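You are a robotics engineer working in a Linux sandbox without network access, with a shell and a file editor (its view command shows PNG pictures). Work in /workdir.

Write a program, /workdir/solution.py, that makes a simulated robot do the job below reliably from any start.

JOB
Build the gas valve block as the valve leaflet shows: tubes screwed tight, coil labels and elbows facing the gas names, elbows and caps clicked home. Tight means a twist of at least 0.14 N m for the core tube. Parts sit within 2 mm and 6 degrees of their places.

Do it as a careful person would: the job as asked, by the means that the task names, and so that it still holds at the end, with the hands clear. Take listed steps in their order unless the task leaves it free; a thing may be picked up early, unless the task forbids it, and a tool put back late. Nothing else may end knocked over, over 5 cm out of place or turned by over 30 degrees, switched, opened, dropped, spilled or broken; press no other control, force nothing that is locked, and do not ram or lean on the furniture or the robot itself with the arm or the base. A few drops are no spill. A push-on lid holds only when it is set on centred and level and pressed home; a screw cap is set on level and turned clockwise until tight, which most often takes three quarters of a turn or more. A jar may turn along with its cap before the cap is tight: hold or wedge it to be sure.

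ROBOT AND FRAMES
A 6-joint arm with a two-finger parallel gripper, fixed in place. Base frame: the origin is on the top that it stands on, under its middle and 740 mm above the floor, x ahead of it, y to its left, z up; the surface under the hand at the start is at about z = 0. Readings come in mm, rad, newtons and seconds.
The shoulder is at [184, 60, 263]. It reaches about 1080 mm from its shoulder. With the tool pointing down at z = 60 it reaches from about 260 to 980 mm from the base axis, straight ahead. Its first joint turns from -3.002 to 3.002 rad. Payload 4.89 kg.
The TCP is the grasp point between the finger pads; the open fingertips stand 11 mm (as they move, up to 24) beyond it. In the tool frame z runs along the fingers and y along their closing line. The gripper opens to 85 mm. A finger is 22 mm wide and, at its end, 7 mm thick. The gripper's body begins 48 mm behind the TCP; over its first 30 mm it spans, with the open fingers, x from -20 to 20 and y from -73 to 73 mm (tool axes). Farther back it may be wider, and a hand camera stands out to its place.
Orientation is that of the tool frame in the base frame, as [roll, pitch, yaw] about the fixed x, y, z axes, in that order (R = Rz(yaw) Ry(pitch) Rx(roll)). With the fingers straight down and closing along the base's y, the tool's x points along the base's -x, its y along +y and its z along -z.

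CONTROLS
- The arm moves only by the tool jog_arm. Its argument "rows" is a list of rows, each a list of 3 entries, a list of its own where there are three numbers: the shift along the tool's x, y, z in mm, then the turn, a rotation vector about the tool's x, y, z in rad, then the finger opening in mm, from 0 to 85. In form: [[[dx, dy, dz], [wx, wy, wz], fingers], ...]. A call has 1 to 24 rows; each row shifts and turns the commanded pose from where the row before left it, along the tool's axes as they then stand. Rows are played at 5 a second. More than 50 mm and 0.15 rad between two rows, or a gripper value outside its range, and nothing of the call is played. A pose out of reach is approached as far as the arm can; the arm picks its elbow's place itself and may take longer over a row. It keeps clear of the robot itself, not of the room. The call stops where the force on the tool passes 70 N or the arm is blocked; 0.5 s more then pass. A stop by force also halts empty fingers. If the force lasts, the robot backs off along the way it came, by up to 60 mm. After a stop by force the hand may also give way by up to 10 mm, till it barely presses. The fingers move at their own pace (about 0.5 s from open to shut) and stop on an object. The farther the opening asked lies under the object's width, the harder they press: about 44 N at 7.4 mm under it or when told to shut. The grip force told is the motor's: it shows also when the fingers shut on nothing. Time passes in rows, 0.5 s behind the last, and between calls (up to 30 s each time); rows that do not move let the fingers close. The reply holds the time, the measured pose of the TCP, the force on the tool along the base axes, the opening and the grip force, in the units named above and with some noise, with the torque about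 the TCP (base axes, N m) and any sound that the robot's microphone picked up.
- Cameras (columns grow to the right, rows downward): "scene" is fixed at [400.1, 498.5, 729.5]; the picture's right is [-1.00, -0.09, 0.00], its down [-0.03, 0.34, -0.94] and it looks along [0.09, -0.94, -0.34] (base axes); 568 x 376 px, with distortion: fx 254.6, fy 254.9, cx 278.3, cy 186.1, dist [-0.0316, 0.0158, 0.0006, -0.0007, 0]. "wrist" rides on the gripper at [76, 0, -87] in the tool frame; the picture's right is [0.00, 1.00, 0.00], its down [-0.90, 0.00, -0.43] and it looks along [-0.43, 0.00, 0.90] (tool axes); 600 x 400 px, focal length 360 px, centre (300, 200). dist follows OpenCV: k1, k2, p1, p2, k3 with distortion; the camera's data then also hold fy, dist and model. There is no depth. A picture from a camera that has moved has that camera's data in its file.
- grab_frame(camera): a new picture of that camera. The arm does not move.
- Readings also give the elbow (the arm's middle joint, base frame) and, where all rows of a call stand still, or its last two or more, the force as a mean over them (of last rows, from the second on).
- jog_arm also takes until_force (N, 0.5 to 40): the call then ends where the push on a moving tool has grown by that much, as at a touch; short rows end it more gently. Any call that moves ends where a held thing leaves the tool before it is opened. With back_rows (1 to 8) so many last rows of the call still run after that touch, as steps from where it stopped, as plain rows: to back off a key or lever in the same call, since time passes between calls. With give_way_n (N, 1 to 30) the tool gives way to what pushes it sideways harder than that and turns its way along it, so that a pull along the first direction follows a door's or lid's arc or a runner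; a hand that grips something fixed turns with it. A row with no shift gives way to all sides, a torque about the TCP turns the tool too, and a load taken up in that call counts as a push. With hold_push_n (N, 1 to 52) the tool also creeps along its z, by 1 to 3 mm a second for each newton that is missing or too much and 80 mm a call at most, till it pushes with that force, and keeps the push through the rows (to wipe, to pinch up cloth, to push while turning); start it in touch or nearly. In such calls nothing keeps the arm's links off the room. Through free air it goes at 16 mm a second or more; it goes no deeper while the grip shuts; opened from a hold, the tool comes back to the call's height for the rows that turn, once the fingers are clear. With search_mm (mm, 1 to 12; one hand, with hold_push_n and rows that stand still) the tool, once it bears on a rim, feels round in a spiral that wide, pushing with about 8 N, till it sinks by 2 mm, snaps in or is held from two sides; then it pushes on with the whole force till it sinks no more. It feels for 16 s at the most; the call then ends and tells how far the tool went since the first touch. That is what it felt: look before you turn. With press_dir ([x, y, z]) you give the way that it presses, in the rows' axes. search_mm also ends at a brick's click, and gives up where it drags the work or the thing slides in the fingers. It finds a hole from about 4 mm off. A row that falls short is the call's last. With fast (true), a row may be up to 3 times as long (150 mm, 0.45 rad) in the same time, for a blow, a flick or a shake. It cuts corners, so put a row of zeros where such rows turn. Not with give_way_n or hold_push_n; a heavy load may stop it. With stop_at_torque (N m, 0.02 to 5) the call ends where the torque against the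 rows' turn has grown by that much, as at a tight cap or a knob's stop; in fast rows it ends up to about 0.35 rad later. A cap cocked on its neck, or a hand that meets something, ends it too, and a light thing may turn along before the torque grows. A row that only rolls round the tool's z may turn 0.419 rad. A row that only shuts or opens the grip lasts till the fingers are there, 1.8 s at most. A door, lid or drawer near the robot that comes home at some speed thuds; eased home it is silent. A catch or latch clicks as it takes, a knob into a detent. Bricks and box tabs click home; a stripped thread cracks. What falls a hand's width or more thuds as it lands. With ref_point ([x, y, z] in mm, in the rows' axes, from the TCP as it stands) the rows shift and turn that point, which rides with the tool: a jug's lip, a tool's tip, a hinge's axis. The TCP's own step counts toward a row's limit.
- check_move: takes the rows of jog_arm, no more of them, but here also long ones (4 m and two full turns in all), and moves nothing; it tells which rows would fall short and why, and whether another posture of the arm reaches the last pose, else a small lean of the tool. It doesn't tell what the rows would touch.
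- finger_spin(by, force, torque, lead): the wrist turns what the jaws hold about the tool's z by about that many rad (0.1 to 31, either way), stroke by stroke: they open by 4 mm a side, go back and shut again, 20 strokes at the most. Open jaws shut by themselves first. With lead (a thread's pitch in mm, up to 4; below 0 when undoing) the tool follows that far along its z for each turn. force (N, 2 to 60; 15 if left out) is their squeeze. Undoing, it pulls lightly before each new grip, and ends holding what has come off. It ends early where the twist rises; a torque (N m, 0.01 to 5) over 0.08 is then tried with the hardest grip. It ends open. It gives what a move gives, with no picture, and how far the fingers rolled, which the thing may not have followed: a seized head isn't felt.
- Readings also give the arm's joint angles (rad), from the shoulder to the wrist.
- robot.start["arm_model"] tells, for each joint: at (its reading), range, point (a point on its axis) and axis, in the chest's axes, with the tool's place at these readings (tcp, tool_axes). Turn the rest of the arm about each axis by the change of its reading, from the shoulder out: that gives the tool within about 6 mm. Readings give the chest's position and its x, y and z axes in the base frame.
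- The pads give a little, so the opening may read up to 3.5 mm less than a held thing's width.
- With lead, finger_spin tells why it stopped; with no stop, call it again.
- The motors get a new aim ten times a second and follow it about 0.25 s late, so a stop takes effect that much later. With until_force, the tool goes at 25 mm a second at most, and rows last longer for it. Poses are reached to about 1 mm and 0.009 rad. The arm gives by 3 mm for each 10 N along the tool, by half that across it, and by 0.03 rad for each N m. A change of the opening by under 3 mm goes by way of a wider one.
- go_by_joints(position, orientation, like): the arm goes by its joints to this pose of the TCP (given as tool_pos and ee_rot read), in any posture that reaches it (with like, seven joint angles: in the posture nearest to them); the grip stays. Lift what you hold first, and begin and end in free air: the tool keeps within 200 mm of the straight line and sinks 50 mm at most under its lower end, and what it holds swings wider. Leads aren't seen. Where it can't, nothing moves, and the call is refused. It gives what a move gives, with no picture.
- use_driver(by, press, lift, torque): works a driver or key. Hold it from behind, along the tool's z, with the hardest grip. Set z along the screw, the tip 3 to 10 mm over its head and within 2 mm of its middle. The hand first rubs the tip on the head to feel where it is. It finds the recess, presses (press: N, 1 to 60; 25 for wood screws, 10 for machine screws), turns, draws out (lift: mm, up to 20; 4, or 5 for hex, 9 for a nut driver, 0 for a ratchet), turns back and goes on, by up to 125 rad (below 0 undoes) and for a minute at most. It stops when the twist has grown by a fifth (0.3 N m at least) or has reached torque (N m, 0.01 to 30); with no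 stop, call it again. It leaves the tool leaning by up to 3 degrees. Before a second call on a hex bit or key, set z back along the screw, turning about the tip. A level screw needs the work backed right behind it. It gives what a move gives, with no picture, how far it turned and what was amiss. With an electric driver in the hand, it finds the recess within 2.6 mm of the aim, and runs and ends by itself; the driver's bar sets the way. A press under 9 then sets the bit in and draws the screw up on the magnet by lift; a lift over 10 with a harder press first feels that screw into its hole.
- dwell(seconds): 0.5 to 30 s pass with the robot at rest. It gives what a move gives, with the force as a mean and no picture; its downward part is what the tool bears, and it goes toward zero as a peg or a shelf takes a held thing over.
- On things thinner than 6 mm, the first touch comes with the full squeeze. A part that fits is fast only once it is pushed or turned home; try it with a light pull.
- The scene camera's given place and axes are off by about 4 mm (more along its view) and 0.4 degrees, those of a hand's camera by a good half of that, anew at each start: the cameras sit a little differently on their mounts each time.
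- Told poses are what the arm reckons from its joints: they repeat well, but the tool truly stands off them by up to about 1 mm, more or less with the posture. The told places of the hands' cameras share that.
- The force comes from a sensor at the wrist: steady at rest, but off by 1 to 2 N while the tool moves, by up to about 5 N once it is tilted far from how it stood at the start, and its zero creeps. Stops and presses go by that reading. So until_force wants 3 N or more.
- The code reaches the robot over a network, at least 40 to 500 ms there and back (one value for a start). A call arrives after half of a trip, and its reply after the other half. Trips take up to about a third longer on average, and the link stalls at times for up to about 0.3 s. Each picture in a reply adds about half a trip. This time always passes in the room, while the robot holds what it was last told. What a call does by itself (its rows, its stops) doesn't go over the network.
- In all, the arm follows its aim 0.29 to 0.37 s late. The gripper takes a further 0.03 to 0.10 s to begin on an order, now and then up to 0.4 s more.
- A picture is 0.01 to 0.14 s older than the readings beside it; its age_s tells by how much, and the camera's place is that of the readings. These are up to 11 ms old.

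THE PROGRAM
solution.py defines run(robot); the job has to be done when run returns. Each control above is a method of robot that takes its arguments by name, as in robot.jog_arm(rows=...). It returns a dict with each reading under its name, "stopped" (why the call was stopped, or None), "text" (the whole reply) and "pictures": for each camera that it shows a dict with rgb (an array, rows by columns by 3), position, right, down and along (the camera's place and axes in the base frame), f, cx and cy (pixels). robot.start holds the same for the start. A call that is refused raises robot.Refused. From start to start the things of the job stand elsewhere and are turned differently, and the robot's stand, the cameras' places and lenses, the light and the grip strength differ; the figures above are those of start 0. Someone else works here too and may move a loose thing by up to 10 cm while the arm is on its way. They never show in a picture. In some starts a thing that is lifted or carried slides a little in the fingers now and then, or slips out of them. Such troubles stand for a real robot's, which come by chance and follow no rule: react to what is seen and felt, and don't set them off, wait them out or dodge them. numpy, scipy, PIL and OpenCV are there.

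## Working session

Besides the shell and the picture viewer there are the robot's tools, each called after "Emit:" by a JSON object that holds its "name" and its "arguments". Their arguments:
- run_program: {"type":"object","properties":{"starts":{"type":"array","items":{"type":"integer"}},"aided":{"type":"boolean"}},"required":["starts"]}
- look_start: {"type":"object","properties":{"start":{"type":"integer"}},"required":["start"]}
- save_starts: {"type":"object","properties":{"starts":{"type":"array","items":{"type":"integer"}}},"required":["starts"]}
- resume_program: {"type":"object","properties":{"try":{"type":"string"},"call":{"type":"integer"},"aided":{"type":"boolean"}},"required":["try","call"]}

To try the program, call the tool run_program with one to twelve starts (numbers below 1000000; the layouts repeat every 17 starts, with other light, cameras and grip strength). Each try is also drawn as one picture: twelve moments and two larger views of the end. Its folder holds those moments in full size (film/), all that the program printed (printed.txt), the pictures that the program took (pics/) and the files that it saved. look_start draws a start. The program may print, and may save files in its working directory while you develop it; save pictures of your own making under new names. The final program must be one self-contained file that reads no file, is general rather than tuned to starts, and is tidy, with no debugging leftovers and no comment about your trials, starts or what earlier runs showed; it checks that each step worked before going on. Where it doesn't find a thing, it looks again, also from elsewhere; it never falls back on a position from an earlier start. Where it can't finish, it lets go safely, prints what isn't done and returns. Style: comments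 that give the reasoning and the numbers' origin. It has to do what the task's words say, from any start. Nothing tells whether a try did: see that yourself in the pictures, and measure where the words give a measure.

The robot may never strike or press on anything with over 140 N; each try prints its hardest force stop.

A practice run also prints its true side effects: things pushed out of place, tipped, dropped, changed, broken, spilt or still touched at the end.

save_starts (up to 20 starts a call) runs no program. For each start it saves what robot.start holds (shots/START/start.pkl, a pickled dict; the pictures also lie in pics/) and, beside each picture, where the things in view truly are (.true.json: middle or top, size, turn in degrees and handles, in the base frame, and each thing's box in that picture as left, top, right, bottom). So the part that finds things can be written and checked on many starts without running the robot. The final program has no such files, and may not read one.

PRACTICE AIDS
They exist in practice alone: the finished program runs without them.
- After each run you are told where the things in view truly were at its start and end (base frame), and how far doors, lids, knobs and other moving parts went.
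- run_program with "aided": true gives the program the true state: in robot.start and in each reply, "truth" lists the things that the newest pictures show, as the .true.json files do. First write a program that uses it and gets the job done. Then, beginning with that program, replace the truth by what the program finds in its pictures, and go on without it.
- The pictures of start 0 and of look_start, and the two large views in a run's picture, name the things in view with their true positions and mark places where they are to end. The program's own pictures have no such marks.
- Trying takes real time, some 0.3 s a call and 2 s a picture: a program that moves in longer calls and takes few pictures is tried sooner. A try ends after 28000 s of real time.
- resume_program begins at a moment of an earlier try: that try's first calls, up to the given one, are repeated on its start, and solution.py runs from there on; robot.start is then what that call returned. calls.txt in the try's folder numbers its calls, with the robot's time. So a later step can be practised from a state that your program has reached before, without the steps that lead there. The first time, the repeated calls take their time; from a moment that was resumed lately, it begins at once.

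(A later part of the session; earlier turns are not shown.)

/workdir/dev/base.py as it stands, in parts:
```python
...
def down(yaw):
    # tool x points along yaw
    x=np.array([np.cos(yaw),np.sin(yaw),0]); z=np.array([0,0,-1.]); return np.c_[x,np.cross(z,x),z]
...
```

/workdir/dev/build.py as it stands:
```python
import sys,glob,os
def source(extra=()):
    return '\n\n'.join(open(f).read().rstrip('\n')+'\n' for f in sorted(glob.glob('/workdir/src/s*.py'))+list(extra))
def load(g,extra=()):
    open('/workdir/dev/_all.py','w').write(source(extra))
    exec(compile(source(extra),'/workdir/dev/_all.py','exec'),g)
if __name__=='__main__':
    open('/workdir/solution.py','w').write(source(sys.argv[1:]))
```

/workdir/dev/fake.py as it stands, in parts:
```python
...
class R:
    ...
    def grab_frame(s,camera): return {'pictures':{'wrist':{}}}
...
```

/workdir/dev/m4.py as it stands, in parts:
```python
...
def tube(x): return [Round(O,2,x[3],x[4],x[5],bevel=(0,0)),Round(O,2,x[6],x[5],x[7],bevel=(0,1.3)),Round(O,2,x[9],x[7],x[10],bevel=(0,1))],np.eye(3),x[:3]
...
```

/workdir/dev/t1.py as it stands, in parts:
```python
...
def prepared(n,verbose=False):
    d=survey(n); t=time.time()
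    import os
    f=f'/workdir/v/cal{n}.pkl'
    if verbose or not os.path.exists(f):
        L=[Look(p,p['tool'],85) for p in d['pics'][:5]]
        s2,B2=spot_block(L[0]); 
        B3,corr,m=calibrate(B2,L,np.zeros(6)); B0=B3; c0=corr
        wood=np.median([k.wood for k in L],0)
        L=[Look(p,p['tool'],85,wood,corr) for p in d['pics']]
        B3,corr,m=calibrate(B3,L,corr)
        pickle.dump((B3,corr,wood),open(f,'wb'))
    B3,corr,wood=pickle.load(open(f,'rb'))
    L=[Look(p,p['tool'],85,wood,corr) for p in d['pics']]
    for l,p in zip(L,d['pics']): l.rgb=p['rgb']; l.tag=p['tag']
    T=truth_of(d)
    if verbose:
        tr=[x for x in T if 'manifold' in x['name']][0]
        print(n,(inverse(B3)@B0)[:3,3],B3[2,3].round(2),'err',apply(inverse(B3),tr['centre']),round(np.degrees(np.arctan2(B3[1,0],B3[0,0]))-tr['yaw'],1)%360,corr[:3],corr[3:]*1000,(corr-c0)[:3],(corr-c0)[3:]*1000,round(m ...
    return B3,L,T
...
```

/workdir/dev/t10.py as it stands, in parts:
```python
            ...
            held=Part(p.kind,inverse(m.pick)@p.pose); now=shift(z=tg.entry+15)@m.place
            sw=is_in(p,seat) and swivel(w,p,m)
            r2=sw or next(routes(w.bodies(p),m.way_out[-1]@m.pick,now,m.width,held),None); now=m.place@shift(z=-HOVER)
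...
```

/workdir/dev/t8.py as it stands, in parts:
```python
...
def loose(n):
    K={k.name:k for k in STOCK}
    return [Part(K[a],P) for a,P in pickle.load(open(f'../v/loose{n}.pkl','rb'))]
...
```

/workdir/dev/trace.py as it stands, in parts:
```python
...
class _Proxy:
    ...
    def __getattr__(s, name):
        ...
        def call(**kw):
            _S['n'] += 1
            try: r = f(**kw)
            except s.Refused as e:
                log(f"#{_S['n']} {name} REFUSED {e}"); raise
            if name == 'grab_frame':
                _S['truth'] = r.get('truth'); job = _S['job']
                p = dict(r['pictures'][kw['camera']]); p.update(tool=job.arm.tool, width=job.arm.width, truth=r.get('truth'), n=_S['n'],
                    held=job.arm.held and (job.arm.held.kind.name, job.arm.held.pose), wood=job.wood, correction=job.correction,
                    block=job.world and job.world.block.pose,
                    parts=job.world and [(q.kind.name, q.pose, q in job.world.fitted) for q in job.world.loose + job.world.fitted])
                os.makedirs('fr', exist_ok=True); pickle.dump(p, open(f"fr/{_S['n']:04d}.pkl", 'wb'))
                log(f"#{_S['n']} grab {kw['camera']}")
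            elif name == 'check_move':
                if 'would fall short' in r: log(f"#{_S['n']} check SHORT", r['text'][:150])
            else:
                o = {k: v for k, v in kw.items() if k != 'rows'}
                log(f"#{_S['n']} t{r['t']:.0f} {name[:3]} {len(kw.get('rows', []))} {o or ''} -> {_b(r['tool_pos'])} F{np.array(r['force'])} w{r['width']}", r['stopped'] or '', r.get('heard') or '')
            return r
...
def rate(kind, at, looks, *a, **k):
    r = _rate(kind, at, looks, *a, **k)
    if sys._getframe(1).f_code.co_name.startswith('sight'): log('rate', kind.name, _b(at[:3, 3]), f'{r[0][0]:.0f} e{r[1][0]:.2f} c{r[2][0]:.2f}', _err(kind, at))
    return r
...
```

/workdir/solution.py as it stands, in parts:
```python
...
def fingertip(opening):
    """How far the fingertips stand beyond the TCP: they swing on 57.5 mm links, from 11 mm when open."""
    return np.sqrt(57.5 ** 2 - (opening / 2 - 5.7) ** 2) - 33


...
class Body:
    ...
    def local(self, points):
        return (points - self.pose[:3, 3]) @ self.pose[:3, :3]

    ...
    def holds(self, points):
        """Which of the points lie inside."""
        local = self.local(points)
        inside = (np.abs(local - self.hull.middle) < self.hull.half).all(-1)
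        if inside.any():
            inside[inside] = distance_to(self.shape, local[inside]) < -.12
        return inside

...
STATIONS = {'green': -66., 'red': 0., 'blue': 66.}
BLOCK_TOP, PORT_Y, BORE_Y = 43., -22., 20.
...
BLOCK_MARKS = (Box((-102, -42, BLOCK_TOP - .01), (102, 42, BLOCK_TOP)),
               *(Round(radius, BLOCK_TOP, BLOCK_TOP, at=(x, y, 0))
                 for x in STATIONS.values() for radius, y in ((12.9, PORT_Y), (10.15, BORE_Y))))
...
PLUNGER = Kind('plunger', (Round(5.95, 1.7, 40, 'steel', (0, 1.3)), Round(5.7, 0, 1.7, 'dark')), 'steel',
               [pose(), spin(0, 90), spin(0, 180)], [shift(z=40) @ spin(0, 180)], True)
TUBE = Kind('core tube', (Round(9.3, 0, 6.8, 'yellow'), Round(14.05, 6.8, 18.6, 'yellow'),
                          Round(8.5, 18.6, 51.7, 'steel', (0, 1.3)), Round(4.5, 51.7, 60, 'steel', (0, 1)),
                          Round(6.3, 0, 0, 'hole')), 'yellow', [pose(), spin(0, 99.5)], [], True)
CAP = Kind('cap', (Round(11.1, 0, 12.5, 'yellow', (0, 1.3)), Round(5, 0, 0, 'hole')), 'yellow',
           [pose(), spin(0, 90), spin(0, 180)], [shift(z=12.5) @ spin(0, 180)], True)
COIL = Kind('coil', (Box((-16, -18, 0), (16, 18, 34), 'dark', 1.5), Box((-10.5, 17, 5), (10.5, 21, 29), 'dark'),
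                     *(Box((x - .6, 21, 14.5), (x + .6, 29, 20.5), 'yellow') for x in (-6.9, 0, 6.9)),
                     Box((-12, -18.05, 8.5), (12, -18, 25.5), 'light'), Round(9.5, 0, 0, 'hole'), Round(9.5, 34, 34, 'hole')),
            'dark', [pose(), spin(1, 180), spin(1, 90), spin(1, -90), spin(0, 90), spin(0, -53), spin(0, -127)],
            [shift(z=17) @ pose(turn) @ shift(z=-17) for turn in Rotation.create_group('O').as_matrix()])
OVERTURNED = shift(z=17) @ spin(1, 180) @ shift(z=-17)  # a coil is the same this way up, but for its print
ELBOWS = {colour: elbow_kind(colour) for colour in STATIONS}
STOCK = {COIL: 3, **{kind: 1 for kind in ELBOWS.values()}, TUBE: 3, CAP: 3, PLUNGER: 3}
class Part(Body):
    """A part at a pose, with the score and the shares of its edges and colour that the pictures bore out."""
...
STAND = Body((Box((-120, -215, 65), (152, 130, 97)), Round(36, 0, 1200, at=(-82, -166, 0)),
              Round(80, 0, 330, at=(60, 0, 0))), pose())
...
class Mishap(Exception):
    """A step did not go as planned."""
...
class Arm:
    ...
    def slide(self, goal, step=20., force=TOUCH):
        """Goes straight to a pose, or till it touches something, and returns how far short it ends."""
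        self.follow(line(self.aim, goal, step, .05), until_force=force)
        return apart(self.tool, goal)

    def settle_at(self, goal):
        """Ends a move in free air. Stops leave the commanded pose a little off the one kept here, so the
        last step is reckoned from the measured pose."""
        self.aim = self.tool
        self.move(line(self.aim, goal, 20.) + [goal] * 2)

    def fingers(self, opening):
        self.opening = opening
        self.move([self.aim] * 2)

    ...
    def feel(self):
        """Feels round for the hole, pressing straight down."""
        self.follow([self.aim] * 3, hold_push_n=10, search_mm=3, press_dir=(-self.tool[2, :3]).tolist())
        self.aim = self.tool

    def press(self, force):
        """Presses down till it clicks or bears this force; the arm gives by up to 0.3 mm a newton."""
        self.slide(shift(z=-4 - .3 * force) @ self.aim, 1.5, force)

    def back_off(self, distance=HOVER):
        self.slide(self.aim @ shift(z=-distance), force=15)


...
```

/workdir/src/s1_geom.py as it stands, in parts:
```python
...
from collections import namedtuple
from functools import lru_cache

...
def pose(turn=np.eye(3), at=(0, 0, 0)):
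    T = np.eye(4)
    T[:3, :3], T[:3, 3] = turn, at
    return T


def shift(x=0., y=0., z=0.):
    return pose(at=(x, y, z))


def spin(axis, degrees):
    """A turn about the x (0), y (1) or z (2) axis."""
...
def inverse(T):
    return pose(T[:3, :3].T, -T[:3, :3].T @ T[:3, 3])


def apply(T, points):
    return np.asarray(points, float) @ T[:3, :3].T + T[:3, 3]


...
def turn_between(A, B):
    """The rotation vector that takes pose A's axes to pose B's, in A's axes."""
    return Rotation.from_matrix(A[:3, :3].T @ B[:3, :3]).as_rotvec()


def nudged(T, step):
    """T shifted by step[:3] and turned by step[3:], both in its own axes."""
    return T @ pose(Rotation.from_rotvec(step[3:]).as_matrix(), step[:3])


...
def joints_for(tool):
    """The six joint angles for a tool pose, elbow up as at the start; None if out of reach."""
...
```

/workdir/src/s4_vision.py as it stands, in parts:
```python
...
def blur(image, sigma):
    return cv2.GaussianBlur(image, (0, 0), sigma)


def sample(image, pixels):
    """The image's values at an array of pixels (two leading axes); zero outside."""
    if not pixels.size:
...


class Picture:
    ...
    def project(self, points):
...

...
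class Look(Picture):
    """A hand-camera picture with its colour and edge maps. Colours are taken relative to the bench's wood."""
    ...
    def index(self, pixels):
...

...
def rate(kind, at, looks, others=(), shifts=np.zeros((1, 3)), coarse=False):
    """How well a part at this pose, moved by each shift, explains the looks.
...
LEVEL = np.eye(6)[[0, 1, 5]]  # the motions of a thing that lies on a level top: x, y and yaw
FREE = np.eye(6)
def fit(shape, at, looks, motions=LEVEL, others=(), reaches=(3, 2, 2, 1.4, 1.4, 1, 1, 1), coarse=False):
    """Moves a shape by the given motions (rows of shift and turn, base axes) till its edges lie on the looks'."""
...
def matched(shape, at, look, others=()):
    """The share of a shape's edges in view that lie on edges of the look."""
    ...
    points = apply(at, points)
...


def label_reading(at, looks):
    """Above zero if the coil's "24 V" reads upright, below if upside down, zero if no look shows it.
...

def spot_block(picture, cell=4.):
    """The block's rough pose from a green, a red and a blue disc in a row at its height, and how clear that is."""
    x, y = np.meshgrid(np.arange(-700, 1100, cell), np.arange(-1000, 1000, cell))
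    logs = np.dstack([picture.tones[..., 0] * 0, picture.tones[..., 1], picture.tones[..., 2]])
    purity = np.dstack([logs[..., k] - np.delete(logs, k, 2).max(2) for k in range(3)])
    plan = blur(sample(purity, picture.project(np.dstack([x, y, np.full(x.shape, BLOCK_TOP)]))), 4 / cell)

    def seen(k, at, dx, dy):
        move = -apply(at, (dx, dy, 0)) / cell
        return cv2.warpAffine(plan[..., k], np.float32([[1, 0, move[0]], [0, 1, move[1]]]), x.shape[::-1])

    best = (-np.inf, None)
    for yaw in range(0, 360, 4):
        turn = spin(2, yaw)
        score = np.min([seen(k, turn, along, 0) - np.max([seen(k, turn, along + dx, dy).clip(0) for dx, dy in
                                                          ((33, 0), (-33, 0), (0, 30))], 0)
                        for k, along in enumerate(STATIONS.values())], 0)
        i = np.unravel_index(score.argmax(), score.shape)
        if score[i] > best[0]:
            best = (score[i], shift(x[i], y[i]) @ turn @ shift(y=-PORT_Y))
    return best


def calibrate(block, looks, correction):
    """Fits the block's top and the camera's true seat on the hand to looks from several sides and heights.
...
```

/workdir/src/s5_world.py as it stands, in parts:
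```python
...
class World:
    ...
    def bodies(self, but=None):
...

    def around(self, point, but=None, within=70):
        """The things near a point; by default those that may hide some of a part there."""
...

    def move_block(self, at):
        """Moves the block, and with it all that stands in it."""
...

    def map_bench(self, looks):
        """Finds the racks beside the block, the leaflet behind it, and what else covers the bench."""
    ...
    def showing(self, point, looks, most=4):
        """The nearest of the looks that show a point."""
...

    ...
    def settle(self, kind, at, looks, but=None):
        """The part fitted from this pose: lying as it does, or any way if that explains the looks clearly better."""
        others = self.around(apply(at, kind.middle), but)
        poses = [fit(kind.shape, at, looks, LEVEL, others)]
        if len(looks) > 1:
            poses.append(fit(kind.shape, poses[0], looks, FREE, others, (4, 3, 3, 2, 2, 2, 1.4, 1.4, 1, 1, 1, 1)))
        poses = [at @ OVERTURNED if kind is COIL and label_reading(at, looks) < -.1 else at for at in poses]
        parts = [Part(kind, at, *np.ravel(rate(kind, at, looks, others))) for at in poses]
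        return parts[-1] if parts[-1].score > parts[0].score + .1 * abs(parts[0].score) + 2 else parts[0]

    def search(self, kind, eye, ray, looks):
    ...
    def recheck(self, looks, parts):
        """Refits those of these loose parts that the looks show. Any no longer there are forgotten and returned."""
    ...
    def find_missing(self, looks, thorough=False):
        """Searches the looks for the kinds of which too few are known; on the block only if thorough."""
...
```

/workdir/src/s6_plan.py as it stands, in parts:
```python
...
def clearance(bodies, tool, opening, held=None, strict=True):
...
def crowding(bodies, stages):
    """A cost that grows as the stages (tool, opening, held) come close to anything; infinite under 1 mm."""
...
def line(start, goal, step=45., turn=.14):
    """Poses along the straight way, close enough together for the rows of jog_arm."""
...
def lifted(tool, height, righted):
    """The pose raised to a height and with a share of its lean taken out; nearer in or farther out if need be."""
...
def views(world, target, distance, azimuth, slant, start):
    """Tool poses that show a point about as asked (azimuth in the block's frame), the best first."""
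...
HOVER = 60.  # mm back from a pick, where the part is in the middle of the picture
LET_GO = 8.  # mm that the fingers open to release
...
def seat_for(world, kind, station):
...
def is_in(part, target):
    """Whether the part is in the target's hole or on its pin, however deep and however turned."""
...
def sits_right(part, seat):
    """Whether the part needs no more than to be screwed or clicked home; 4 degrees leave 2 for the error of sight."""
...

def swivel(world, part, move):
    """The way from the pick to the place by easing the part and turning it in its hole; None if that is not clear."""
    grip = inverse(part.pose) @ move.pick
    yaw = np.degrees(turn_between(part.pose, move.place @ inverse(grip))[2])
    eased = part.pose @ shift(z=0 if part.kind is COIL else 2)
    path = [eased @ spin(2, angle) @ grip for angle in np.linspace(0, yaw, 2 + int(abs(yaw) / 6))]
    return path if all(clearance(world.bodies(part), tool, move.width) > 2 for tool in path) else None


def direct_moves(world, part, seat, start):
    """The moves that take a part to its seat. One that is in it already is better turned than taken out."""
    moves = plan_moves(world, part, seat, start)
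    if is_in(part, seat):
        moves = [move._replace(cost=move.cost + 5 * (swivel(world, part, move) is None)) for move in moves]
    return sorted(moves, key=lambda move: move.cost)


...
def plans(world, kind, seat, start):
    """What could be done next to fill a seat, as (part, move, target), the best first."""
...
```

```bash
cd /workdir && cat > src/s8_job.py <<'E'
# ---------------------------------------------------------------------------------------------
# The job
# ---------------------------------------------------------------------------------------------

# The leaflet's steps, each as (kind, station).
STAGES = [[(kind or ELBOWS[station], station) for station in STATIONS] for kind in (PLUNGER, TUBE, None, COIL, CAP)]
COVERED_BY = {PLUNGER: TUBE, TUBE: COIL}
CLICKS = (CAP, *ELBOWS.values())
# From 370 mm a picture spans 600 x 400 mm, so these points (block's frame) show each place about twice or more.
SURVEY = [(x, 110) for x in range(-450, 451, 180)] + [(x, -160) for x in range(450, -451, -180)]
WIDE = (5, 4, 3, 3, 2, 2, 1.5, 1.5)  # reaches (px) of a fit that may start some millimetres off
TWIST = .22  # N m: well over the 0.14 asked, for the wrist's reading is noisy
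PITCH, THREAD = 1.5, 3.  # mm that a tube sinks in one turn, and till it is tight
TRIES = 12


class Job:
    def __init__(self, robot):
        self.robot, self.arm, self.world = robot, Arm(robot), None
        self.wood, self.correction = None, np.zeros(6)
        self.done = {}

    # --- looking ---

    def frame(self, camera='wrist'):
        return self.robot.grab_frame(camera=camera)['pictures'][camera]

    def look(self):
        return Look(self.frame(), self.arm.tool, self.arm.width, self.wood, self.correction)

    def travel(self, goal, opening=None):
        if not self.arm.travel(self.world.bodies(), goal, opening):
            raise Mishap('there is no clear way')

    def view(self, point, distance, azimuths, slant):
        """Looks at a point of the block's frame from those of the azimuths to which the camera can get."""
        looks = []
        for azimuth in azimuths:
            options = views(self.world, apply(self.world.block.pose, point), distance, azimuth, slant, self.arm.aim)
            if any(self.arm.travel(self.world.bodies(), tool, 85.) for tool in itertools.islice(options, 5)):
                looks.append(self.look())
        return looks

    def find_block(self):
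        """Spots the block from afar and measures it from five sides, which also calibrates the hand camera."""
        start = self.arm.aim
        # 360 mm is well over the leaflets. If the arm hides the block, it draws in and swings aside.
        drawn_in = lifted(shift(*-.25 * start[:2, 3]) @ start, 450, 0)
        for lookout in (lifted(start, 360, 0), drawn_in, spin(2, 30) @ drawn_in, spin(2, -30) @ drawn_in):
            self.arm.move(line(self.arm.aim, lookout) + [lookout] * 2)
            for camera in ('scene', 'wrist'):
                clarity, block = spot_block([Picture(self.frame(camera))])
                if clarity < .1:
                    continue
                self.world = World(block)
                looks = self.view((0, 0, BLOCK_TOP), 240, (-90, 0, -45, -135, 180), 25)
                if len(looks) < 3:
                    continue
                block, correction, share = calibrate(spot_block(looks[:2])[1], looks, self.correction)
                if share > .75:
                    self.world, self.correction = World(block), correction
                    self.wood = np.median([look.wood for look in looks], 0)
                    return looks
        raise Mishap('the valve block was not found')

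    def survey(self, distance=370, slant=0):
        return [look for x, y in SURVEY for look in self.view((x, y, 0), distance, [-90], slant)]

    def get_to_know(self):
        looks = self.find_block()
        overview = self.survey()
        block, self.correction, _ = calibrate(self.world.block.pose, looks + overview, self.correction)
        self.world.move_block(block)
        self.world.map_bench(overview)
        self.hunt(overview)

    def blind_spots(self, looks):
        """More looks at the places that fewer than two of these show, such as under the robot's plate."""
        more, world = [], self.world
        foot = world.block.local(np.zeros(3))
        for x, y in itertools.product(range(-480, 481, 60), range(-300, 241, 60)):
            point = apply(world.block.pose, (x, y, 20))
            if (len(world.showing(point, looks + more)) < 2
                    and not any(body.holds(point[None])[0] for body in (STAND, world.leaflet, world.clutter))):
                more += self.view((x, y, 20), 300, [np.degrees(np.arctan2(y - foot[1], x - foot[0]))], 40)
        return more

    def hunt(self, looks, surveyed=True):
        """Checks the loose parts against the looks, and looks farther and farther till all are accounted for."""
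        rounds = [self.survey] * (not surveyed) + [lambda: self.blind_spots(looks), lambda: self.survey(300, 25)]
        self.world.recheck(looks, self.world.loose)
        for more in [list, *rounds]:
            looks = looks + more()
            for thorough in (False, True):
                self.world.find_missing(looks, thorough)
            if not any(map(self.world.lacking, STOCK)):
                break

    def sight_block(self, looks, held=()):
        """Refits the block from close by, which takes out the arm's error in this posture."""
        world = self.world
        others = [*world.around(world.block.pose[:3, 3], world.block, 150), *held]
        at = fit(BLOCK_MARKS, world.block.pose, looks, LEVEL, others)
        if not any(matched(BLOCK_MARKS, at, look, others) > .5 for look in looks):
            raise Mishap('the block is not where it was')
        world.move_block(at)

    def follow_block(self):
        """Makes sure of the block, which may have been moved."""
        world, before = self.world, self.world.block.pose
        looks = self.view((0, 0, BLOCK_TOP), 330, (-90, -45), 12)
        for find in (lambda: before, lambda: fit(BLOCK_MARKS, spot_block(looks)[1], looks, reaches=(8, 6, *WIDE))):
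            with suppress(Mishap):
                world.move_block(find())
                return self.sight_block(looks)
        world.move_block(before)

    def sight_held(self, look):
        """Refits the part in the fingers, where it may have slid or swung, and returns it in the base frame."""
        arm, kind, tool = self.arm, self.arm.held.kind, self.arm.tool
        x, y, z = np.c_[tool[:3, :3].T, np.zeros((3, 3))]
        poses = [fit(kind.shape, tool @ arm.held.pose, [look], np.array([x, y]))]
        poses += [fit(kind.shape, shift(z=-drop) @ tool @ arm.held.pose, [look], np.array([x, y, z, np.roll(y, 3)]), (), WIDE)
                  for drop in (0, 4, 8)]
        seen = clearly_best([Part(kind, at, *np.ravel(rate(kind, at, [look]))) for at in poses])
        if seen.plausible:
            arm.held = Part(kind, inverse(tool) @ seen.pose)
        return Part(kind, tool @ arm.held.pose)

    def sight_seated(self, part, looks):
        """Refits the height of a part in its hole, and from two looks also its yaw; False if it is not seen there."""
        others, motions = self.world.around(part.middle, part), FREE[[2, 5] if len(looks) > 1 else [2]]
        at = fit(part.shape, part.pose, looks, motions, others, WIDE)
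        _, edges, colour = np.ravel(rate(part.kind, at, looks, others))
        # Steel shows faintly against the block, so less is asked than of a part that is being searched for.
        if edges < .35 or colour < .3:
            return False
        part.pose = upright_or_not(part.kind, at, looks)
        return True

    # --- handling ---

    def pick(self, part, move):
        """Grips the part and returns the tool's pose there."""
        arm, world = self.arm, self.world
        grip = inverse(part.pose) @ move.pick
        self.travel(move.pick @ shift(z=-HOVER), move.opening)
        if world.recheck([self.look()], [part]):
            raise Mishap('the part is not where it was')
        tool = part.pose @ grip
        arm.settle_at(tool @ shift(z=-HOVER))
        if arm.slide(tool) > 2.5:
            raise Mishap('the fingers met something')
        arm.fingers(0.)
        # The pads give by up to 3.5 mm; a part pinched askew reads wider.
        if not -3.5 < arm.width - move.width < 4:
            arm.fingers(move.opening)
            raise Mishap('the part is not between the fingers')
        # The pads centre and square the part; the rest of the arm's error stays in the grip.
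        error = np.r_[apply(inverse(arm.tool), tool[:3, 3]), turn_between(arm.tool, tool)] * [1, 0, 1, 0, 1, 0]
        arm.held = Part(part.kind, nudged(pose(), error) @ inverse(grip))
        arm.held_width, arm.clicked = arm.width, part.clicked
        world.loose.remove(part)
        return tool

    def insert(self, at, entry):
        """Takes the held part to a pose in the block, given in the block's frame."""
        arm, world = self.arm, self.world

        def goal(up):
            return shift(z=up) @ world.block.pose @ at @ inverse(arm.held.pose)

        self.travel(goal(entry + 15))
        for _ in range(3):
            look = self.look()
            self.sight_block([look], [self.sight_held(look)])
            arm.move(line(arm.aim, goal(entry + 5), 10., .05))
            arm.settle_at(goal(entry + 5))
            arm.slide(goal(0), 2.5)
            if (arm.tool - goal(0))[2, 3] > 2.5:
                arm.feel()
            if (arm.tool - goal(0))[2, 3] < max(3, entry / 3):
                return
            arm.move(line(arm.aim, shift(z=(goal(entry + 15) - arm.aim)[2, 3]) @ arm.aim, 10.))
            arm.settle_at(goal(entry + 15))
        raise Mishap('the part does not go in')

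    def set_down(self, way):
        """Sets the held part down along these poses."""
        self.travel(way[0])
        for tool in way[1:]:
            self.arm.slide(tool, 4.)

    def let_go(self):
        """Opens, backs off and returns the part as it should now stand."""
        arm = self.arm
        part = Part(arm.held.kind, arm.tool @ arm.held.pose)
        part.clicked, arm.held = arm.clicked, None
        self.world.loose.append(part)
        arm.fingers(arm.width + LET_GO)
        arm.back_off()
        return part

    def carry(self, part, move, target, home):
        """Takes a part to the target, which is its seat if home, and checks that it stands there."""
        arm, world = self.arm, self.world
        at = move.place @ inverse(move.pick) @ part.pose
        in_block = inverse(world.block.pose) @ at
        tool = self.pick(part, move)
        way = [step @ tool for step in move.way_out]
        try:
            turning = is_in(part, target) and swivel(world, part, tool, at, move.width)
            if turning:
                arm.move(turning)
                arm.slide(shift(z=(at - arm.aim @ arm.held.pose)[2, 3]) @ arm.aim, 2.5)
            else:
                arm.move([stage for a, b in zip([arm.aim, *way], way) for stage in line(a, b, 10.)])
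                if target.entry:
                    self.insert(in_block, target.entry)
                else:
                    self.set_down([shift(z=up) @ at @ inverse(arm.held.pose) for up in (25, 0)])
            if home and part.kind in CLICKS and not arm.clicked:
                arm.press(18)
        except Mishap:
            if arm.held:
                self.set_down(way[::-1] + [tool])
                self.let_go()
            raise
        part = self.let_go()
        if target.entry:
            part.pose = world.block.pose @ in_block
            there = self.sight_seated(part, [self.look()])
        else:
            there = not world.recheck([self.look()], [part])
        if not there:
            raise Mishap('the part does not stand where it was put')

    def over(self, part, height, opening):
        """Goes over a part in the block with the fingers straight down; returns the pose that has the
        fingertips at a height in the part's frame."""
        def at_yaw(yaw):
            return shift(*part.pose[:3, 3]) @ spin(2, yaw) @ shift(z=height + fingertip(opening)) @ spin(0, 180)

        def cost(yaw):
            crowded = crowding(self.world.bodies(part), [(shift(z=up) @ at_yaw(yaw), opening) for up in (0, HOVER)])
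            return crowded + .2 * abs(joints_for(at_yaw(yaw))[5]) if crowded < np.inf else crowded

        yaw = min(range(0, 360, 15), key=cost)
        if cost(yaw) == np.inf:
            raise Mishap('the part cannot be reached from above')
        self.travel(shift(z=HOVER) @ at_yaw(yaw), opening)
        self.sight_block([self.look()])
        self.arm.settle_at(shift(z=HOVER) @ at_yaw(yaw))
        return at_yaw(yaw)

    def screw_tight(self, tube, seat):
        """Turns the tube by its nut; that takes about 23 rad of the fingers' roll."""
        arm = self.arm
        to_go = np.clip(THREAD + (tube.pose - seat.poses[0])[2, 3], 0, THREAD)
        tube.pose = seat.poses[0] @ shift(z=to_go - THREAD)
        grip = self.over(tube, 10.5, 38)
        if arm.slide(grip) > 2.5:
            raise Mishap('the fingers met something')
        stops = (arm.call(self.robot.finger_spin, by=12, lead=PITCH, torque=TWIST, force=20) for _ in range(4))
        twisted = 'twist' in next(filter(None, stops), '')
        sunk = (grip - arm.tool)[2, 3]
        if twisted and sunk < to_go - 2:
            # A twist that comes too soon means that the tube is cocked, so it is eased for another try.
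            arm.call(self.robot.finger_spin, by=-4, lead=-PITCH, force=40)
            twisted = False
        arm.fingers(38.)
        arm.back_off()
        if not twisted:
            raise Mishap('the tube does not get tight')
        tube.pose = tube.pose @ shift(z=-to_go)

    def click_home(self, part):
        """Presses on the part's top with the shut fingertips, twice as hard as a click takes."""
        arm = self.arm
        top = self.over(part, part.hull.high[2], 0)
        arm.slide(shift(z=4) @ top)
        arm.press(30)
        missed = abs((arm.tool - top)[2, 3]) > 3.5
        arm.back_off()
        if missed:
            raise Mishap('the part could not be pressed home')
        part.clicked = True

    # --- the steps ---

    def fill(self, kind, station):
        """Fits a part of this kind at the station, trying other ways as things go wrong."""
        world, failures = self.world, 0
        for _ in range(TRIES):
            seat = seat_for(world, kind, station)
            part = next((part for part in world.loose if part.kind is kind and sits_right(part, seat)), None)
            try:
                if part is None:
                    options = list(itertools.islice(plans(world, kind, seat, self.arm.aim), 1 + failures // 2))
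                    if not options:
                        raise Mishap('no such part is in reach')
                    part, move, target = options[-1]
                    self.carry(part, move, target, target is seat)
                    continue
                if kind is TUBE:
                    self.screw_tight(part, seat)
                elif kind in CLICKS and not part.clicked:
                    self.click_home(part)
                world.loose.remove(part)
                world.fitted.append(part)
                self.done[kind, station] = part
                return
            except Mishap as mishap:
                print(f'{kind.name}, {station} station: {mishap}')
                failures += 1
                self.recover()
        raise Mishap(f'the {kind.name} of the {station} station could not be fitted')

    def come_free(self):
        """Sets down what the hand may still hold, and draws it back."""
        arm = self.arm
        if arm.held:
            arm.slide(shift(z=-arm.aim[2, 3]) @ arm.aim, 4.)
            self.let_go()
        elif self.world and clearance(self.world.bodies(), arm.aim, arm.width) < 10:
            arm.back_off()

    def recover(self):
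        """Looks anew at the block and at the place where something went wrong."""
        x, y, _ = self.world.block.local(self.arm.aim[:3, 3])
        with suppress(Mishap):
            self.come_free()
            looks = self.view((x, y, 10), 300, (-90, -10, -170), 25)
            self.follow_block()
            self.hunt(looks, surveyed=False)

    def inspect(self):
        """Looks at the fitted parts from the front. Those that are amiss count as loose again."""
        world, looks = self.world, self.view((0, 0, 60), 240, (-115, -65), 40)
        try:
            self.sight_block(looks)
        except Mishap:
            return self.follow_block()
        for (kind, station), part in list(self.done.items()):
            seat = seat_for(world, kind, station)
            if (COVERED_BY.get(kind), station) not in self.done and not (
                    self.sight_seated(part, looks) and sits_right(part, seat)
                    and (kind is not TUBE or (part.pose - seat.poses[0])[2, 3] < -THREAD / 2)):
                print(f'{kind.name}, {station} station: it does not sit right')
                del self.done[kind, station]
                world.fitted.remove(part)
                world.loose.append(part)

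    def build(self):
        self.get_to_know()
        steps = []
        for stage in STAGES:
            steps += stage
            for _ in range(4):
                for step in steps:
                    if step not in self.done:
                        self.fill(*step)
                self.inspect()
                if len(self.done) == len(steps):
                    break
            else:
                raise Mishap('a part cannot be made to sit right')


def run(robot):
    job = Job(robot)
    try:
        job.build()
    except Mishap as mishap:
        print(f'Stopped: {mishap}.')
        with suppress(Mishap):
            job.come_free()
    left = [f'{kind.name} ({station})' for stage in STAGES for kind, station in stage if (kind, station) not in job.done]
    print('Not done: ' + ', '.join(left) if left else 'The valve block is built.')
E
cat > dev/ed.py <<'E'
def sub(p,*pairs):
    p='/workdir/'+p; s=open(p).read()
    for a,b in pairs:
        assert s.count(a)==1,(p,a,s.count(a))
        s=s.replace(a,b)
    open(p,'w').write(s)
E
python - <<'E'
import sys; sys.path.insert(0,'dev')
from ed import sub
sub('src/s1_geom.py',("from functools","from contextlib import suppress\nfrom functools"))
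sub('src/s4_vision.py',
('''def spot_block(picture, cell=4.):
    """The block's rough pose from a green, a red and a blue disc in a row at its height, and how clear that is."""
    x, y = np.meshgrid(np.arange(-700, 1100, cell), np.arange(-1000, 1000, cell))
    logs = np.dstack([picture.tones[..., 0] * 0, picture.tones[..., 1], picture.tones[..., 2]])
    purity = np.dstack([logs[..., k] - np.delete(logs, k, 2).max(2) for k in range(3)])
    plan = blur(sample(purity, picture.project(np.dstack([x, y, np.full(x.shape, BLOCK_TOP)]))), 4 / cell)
''','''def upright_or_not(kind, at, looks):
    """The pose, turned over if it is a coil's and the looks show its label upside down."""
    return at @ OVERTURNED if kind is COIL and label_reading(at, looks) < -.1 else at


def clearly_best(parts):
    """The first of these fits, unless one of the freer ones after it explains the looks clearly better."""
    best = max(parts, key=lambda part: part.score)
    return best if best.score > parts[0].score + .1 * abs(parts[0].score) + 2 else parts[0]


def spot_block(pictures, cell=4.):
    """How clearly a green, a red and a blue disc show in a row at the block's height, and its rough pose by them."""
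    x, y = np.meshgrid(np.arange(-700, 1100, cell), np.arange(-1000, 1000, cell))
    plan = 0
    for picture in pictures:
        logs = picture.tones * np.float32([0, 1, 1])
        purity = np.dstack([logs[..., k] - np.delete(logs, k, 2).max(2) for k in range(3)])
        plan += blur(sample(purity, picture.project(np.dstack([x, y, np.full(x.shape, BLOCK_TOP)]))), 4 / cell)
'''))
sub('src/s5_world.py',
('''        poses = [at @ OVERTURNED if kind is COIL and label_reading(at, looks) < -.1 else at for at in poses]
        parts = [Part(kind, at, *np.ravel(rate(kind, at, looks, others))) for at in poses]
        return parts[-1] if parts[-1].score > parts[0].score + .1 * abs(parts[0].score) + 2 else parts[0]
''','''        poses = [upright_or_not(kind, at, looks) for at in poses]
        return clearly_best([Part(kind, at, *np.ravel(rate(kind, at, looks, others))) for at in poses])
'''))
s=open('src/s6_plan.py').read()
a=s.index('def swivel'); b=s.index('def direct_moves')
s=s[:a]+'''def swivel(world, part, tool, goal, width):
    """The tool's way that eases a part and turns it in its hole to the goal's yaw; None if that is not clear."""
    eased, grip = part.pose @ shift(z=0 if part.kind is COIL else 2), inverse(part.pose) @ tool
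    yaw = np.degrees(turn_between(part.pose, goal)[2])
    path = [eased @ spin(2, angle) @ grip for angle in np.linspace(0, yaw, 2 + int(abs(yaw) / 6))]
    return path if all(clearance(world.bodies(part), stage, width) > 2 for stage in path) else None


'''+s[b:]
open('src/s6_plan.py','w').write(s)
sub('src/s6_plan.py',
('''        moves = [move._replace(cost=move.cost + 5 * (swivel(world, part, move) is None)) for move in moves]
''','''        moves = [move if swivel(world, part, move.pick, seat.poses[0], move.width) else move._replace(cost=move.cost + 5)
                 for move in moves]
'''))
sub('dev/t10.py',("swivel(w,p,m)","swivel(w,p,m.pick,seat.poses[0],m.width)"))
sub('dev/t1.py',("spot_block(L[0])","spot_block(L[:2])"))
E
python dev/build.py dev/trace.py; python -m pyflakes solution.py 2>/dev/null | head; cat v/p1.txt v/p2.txt
```

```text
102 47 s core 3.5 w17+16 l0/0 | core 11.1 w17+16 l55/45 | gree BENCH 5.7 w32+16 l0/0 | gree 12.3 w32+16 l45/45 | red  PORT-150 4.5 w16+16 l7/30 | red  8.3 w16+16 l0/0 | blue PORT60 11.2 w32+16 l45/45 | blue 4.4 w16+16 l15/15 sw | coil 5.0 w32+16 l30/30 | cap 7.3 w22+16 l0/0 | cap 7.3 w22+16 l0/0 | cap 7.8 w22+16 l0/0 |
103 22 s plun 3.8 w12+16 l15/15 | gree BENCH 8.9 w32+16 l31/31 | gree 12.5 w32+16 l45/45 | red  BENCH 4.8 w32+16 l0/0 | red  13.1 w32+16 l60/30 | blue 4.4 w16+16 l22/15 | cap 7.3 w22+16 l0/0 | cap 8.1 w22+16 l0/0 | cap 9.0 w22+16 l15/15 |
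104 26 s core 3.5 w17+16 l0/0 | gree BENCH 6.8 w32+16 l0/0 | gree 11.8 w32+16 l30/60 | red  BENCH 4.5 w32+16 l0/0 | red  12.9 w32+16 l60/30 | blue PORT180 5.3 w16+16 l8/45 | blue 8.4 w16+16 l0/0 | cap 7.3 w22+16 l0/0 | cap 7.6 w22+16 l0/0 | cap 13.6 w22+16 l45/45 aside |
105 22 s gree 15.4 w32+8 l30/60 | red  BENCH 4.4 w32+16 l0/0 | red  12.9 w32+16 l60/30 | blue 4.2 w16+16 l22/15 | cap 7.4 w22+16 l0/0 | cap 7.9 w22+16 l0/0 | cap 9.3 w22+16 l15/15 |
110 38 s gree BENCH 5.6 w32+16 l15/15 | gree 12.5 w32+16 l45/45 | red  PORT-60 16.3 w32+8 l30/60 | red  4.4 w16+16 l15/15 sw | blue 4.8 w16+16 l22/15 | coil 4.5 w32+16 l30/30 | cap 7.3 w22+16 l0/0 | cap 7.6 w22+16 l0/0 | cap 9.1 w22+16 l15/15 |
111 23 s gree BENCH 10.3 w31+16 l15/15 | gree 12.7 w32+16 l45/45 | red  BENCH 7.6 w31+16 l0/0 | red  13.8 w32+16 l60/30 | blue 4.3 w16+16 l22/15 | cap 7.3 w22+16 l0/0 | cap 7.3 w22+16 l0/0 | cap 7.8 w22+16 l0/0 |
112 24 s plun 4.5 w12+16 l15/15 | core 4.0 w17+16 l15/15 | gree BENCH 5.3 w32+16 l0/0 | gree 13.0 w32+16 l45/45 | red  BENCH 6.6 w32+16 l15/15 | red  13.2 w32+16 l60/30 | blue 4.3 w16+16 l22/15 | cap 7.3 w22+16 l0/0 | cap 7.3 w22+16 l0/0 | cap 7.5 w22+16 l0/0 |
113 33 s plun 4.2 w12+16 l15/15 | core 3.6 w17+16 l0/0 | core 3.6 w17+16 l0/0 | gree PORT45 13.2 w32+16 l45/45 | gree 3.8 w16+16 l0/0 sw | blue BENCH 4.1 w16+16 l24/24 | 
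   NONE red elbow tilt 90 [450. 896.   8.] [-247.  211.    8.]
 blue 4.3 w16+16 l22/15 | cap 7.3 w22+16 l0/0 | cap 8.0 w22+16 l0/0 | cap 7.8 w22+16 l0/0 |
```

```bash
cd /workdir && sed -i "s/if sys._getframe(1).f_code.co_name.startswith('sight')/if any(sys._getframe(k).f_code.co_name.startswith('sight') for k in (1, 2))/" dev/trace.py && sed -i "s/r\['stopped'\] or ''/str(r['stopped'] or '').split(';')[0].replace('the force on the tool changed by as much as was asked', 'FORCE')/" dev/trace.py && python dev/build.py dev/trace.py && sleep 100; tail -qn 5 v/p1.txt v/p2.txt | grep -o "^1[0-9][0-9] [0-9]* s\|NONE.*\|NOROUTE." | tr '\n' ' '
```

```text
105 22 s 106 26 s 107 27 s 108 47 s 109 21 s 114 33 s 115 24 s 116 36 s 100 26 s 
```

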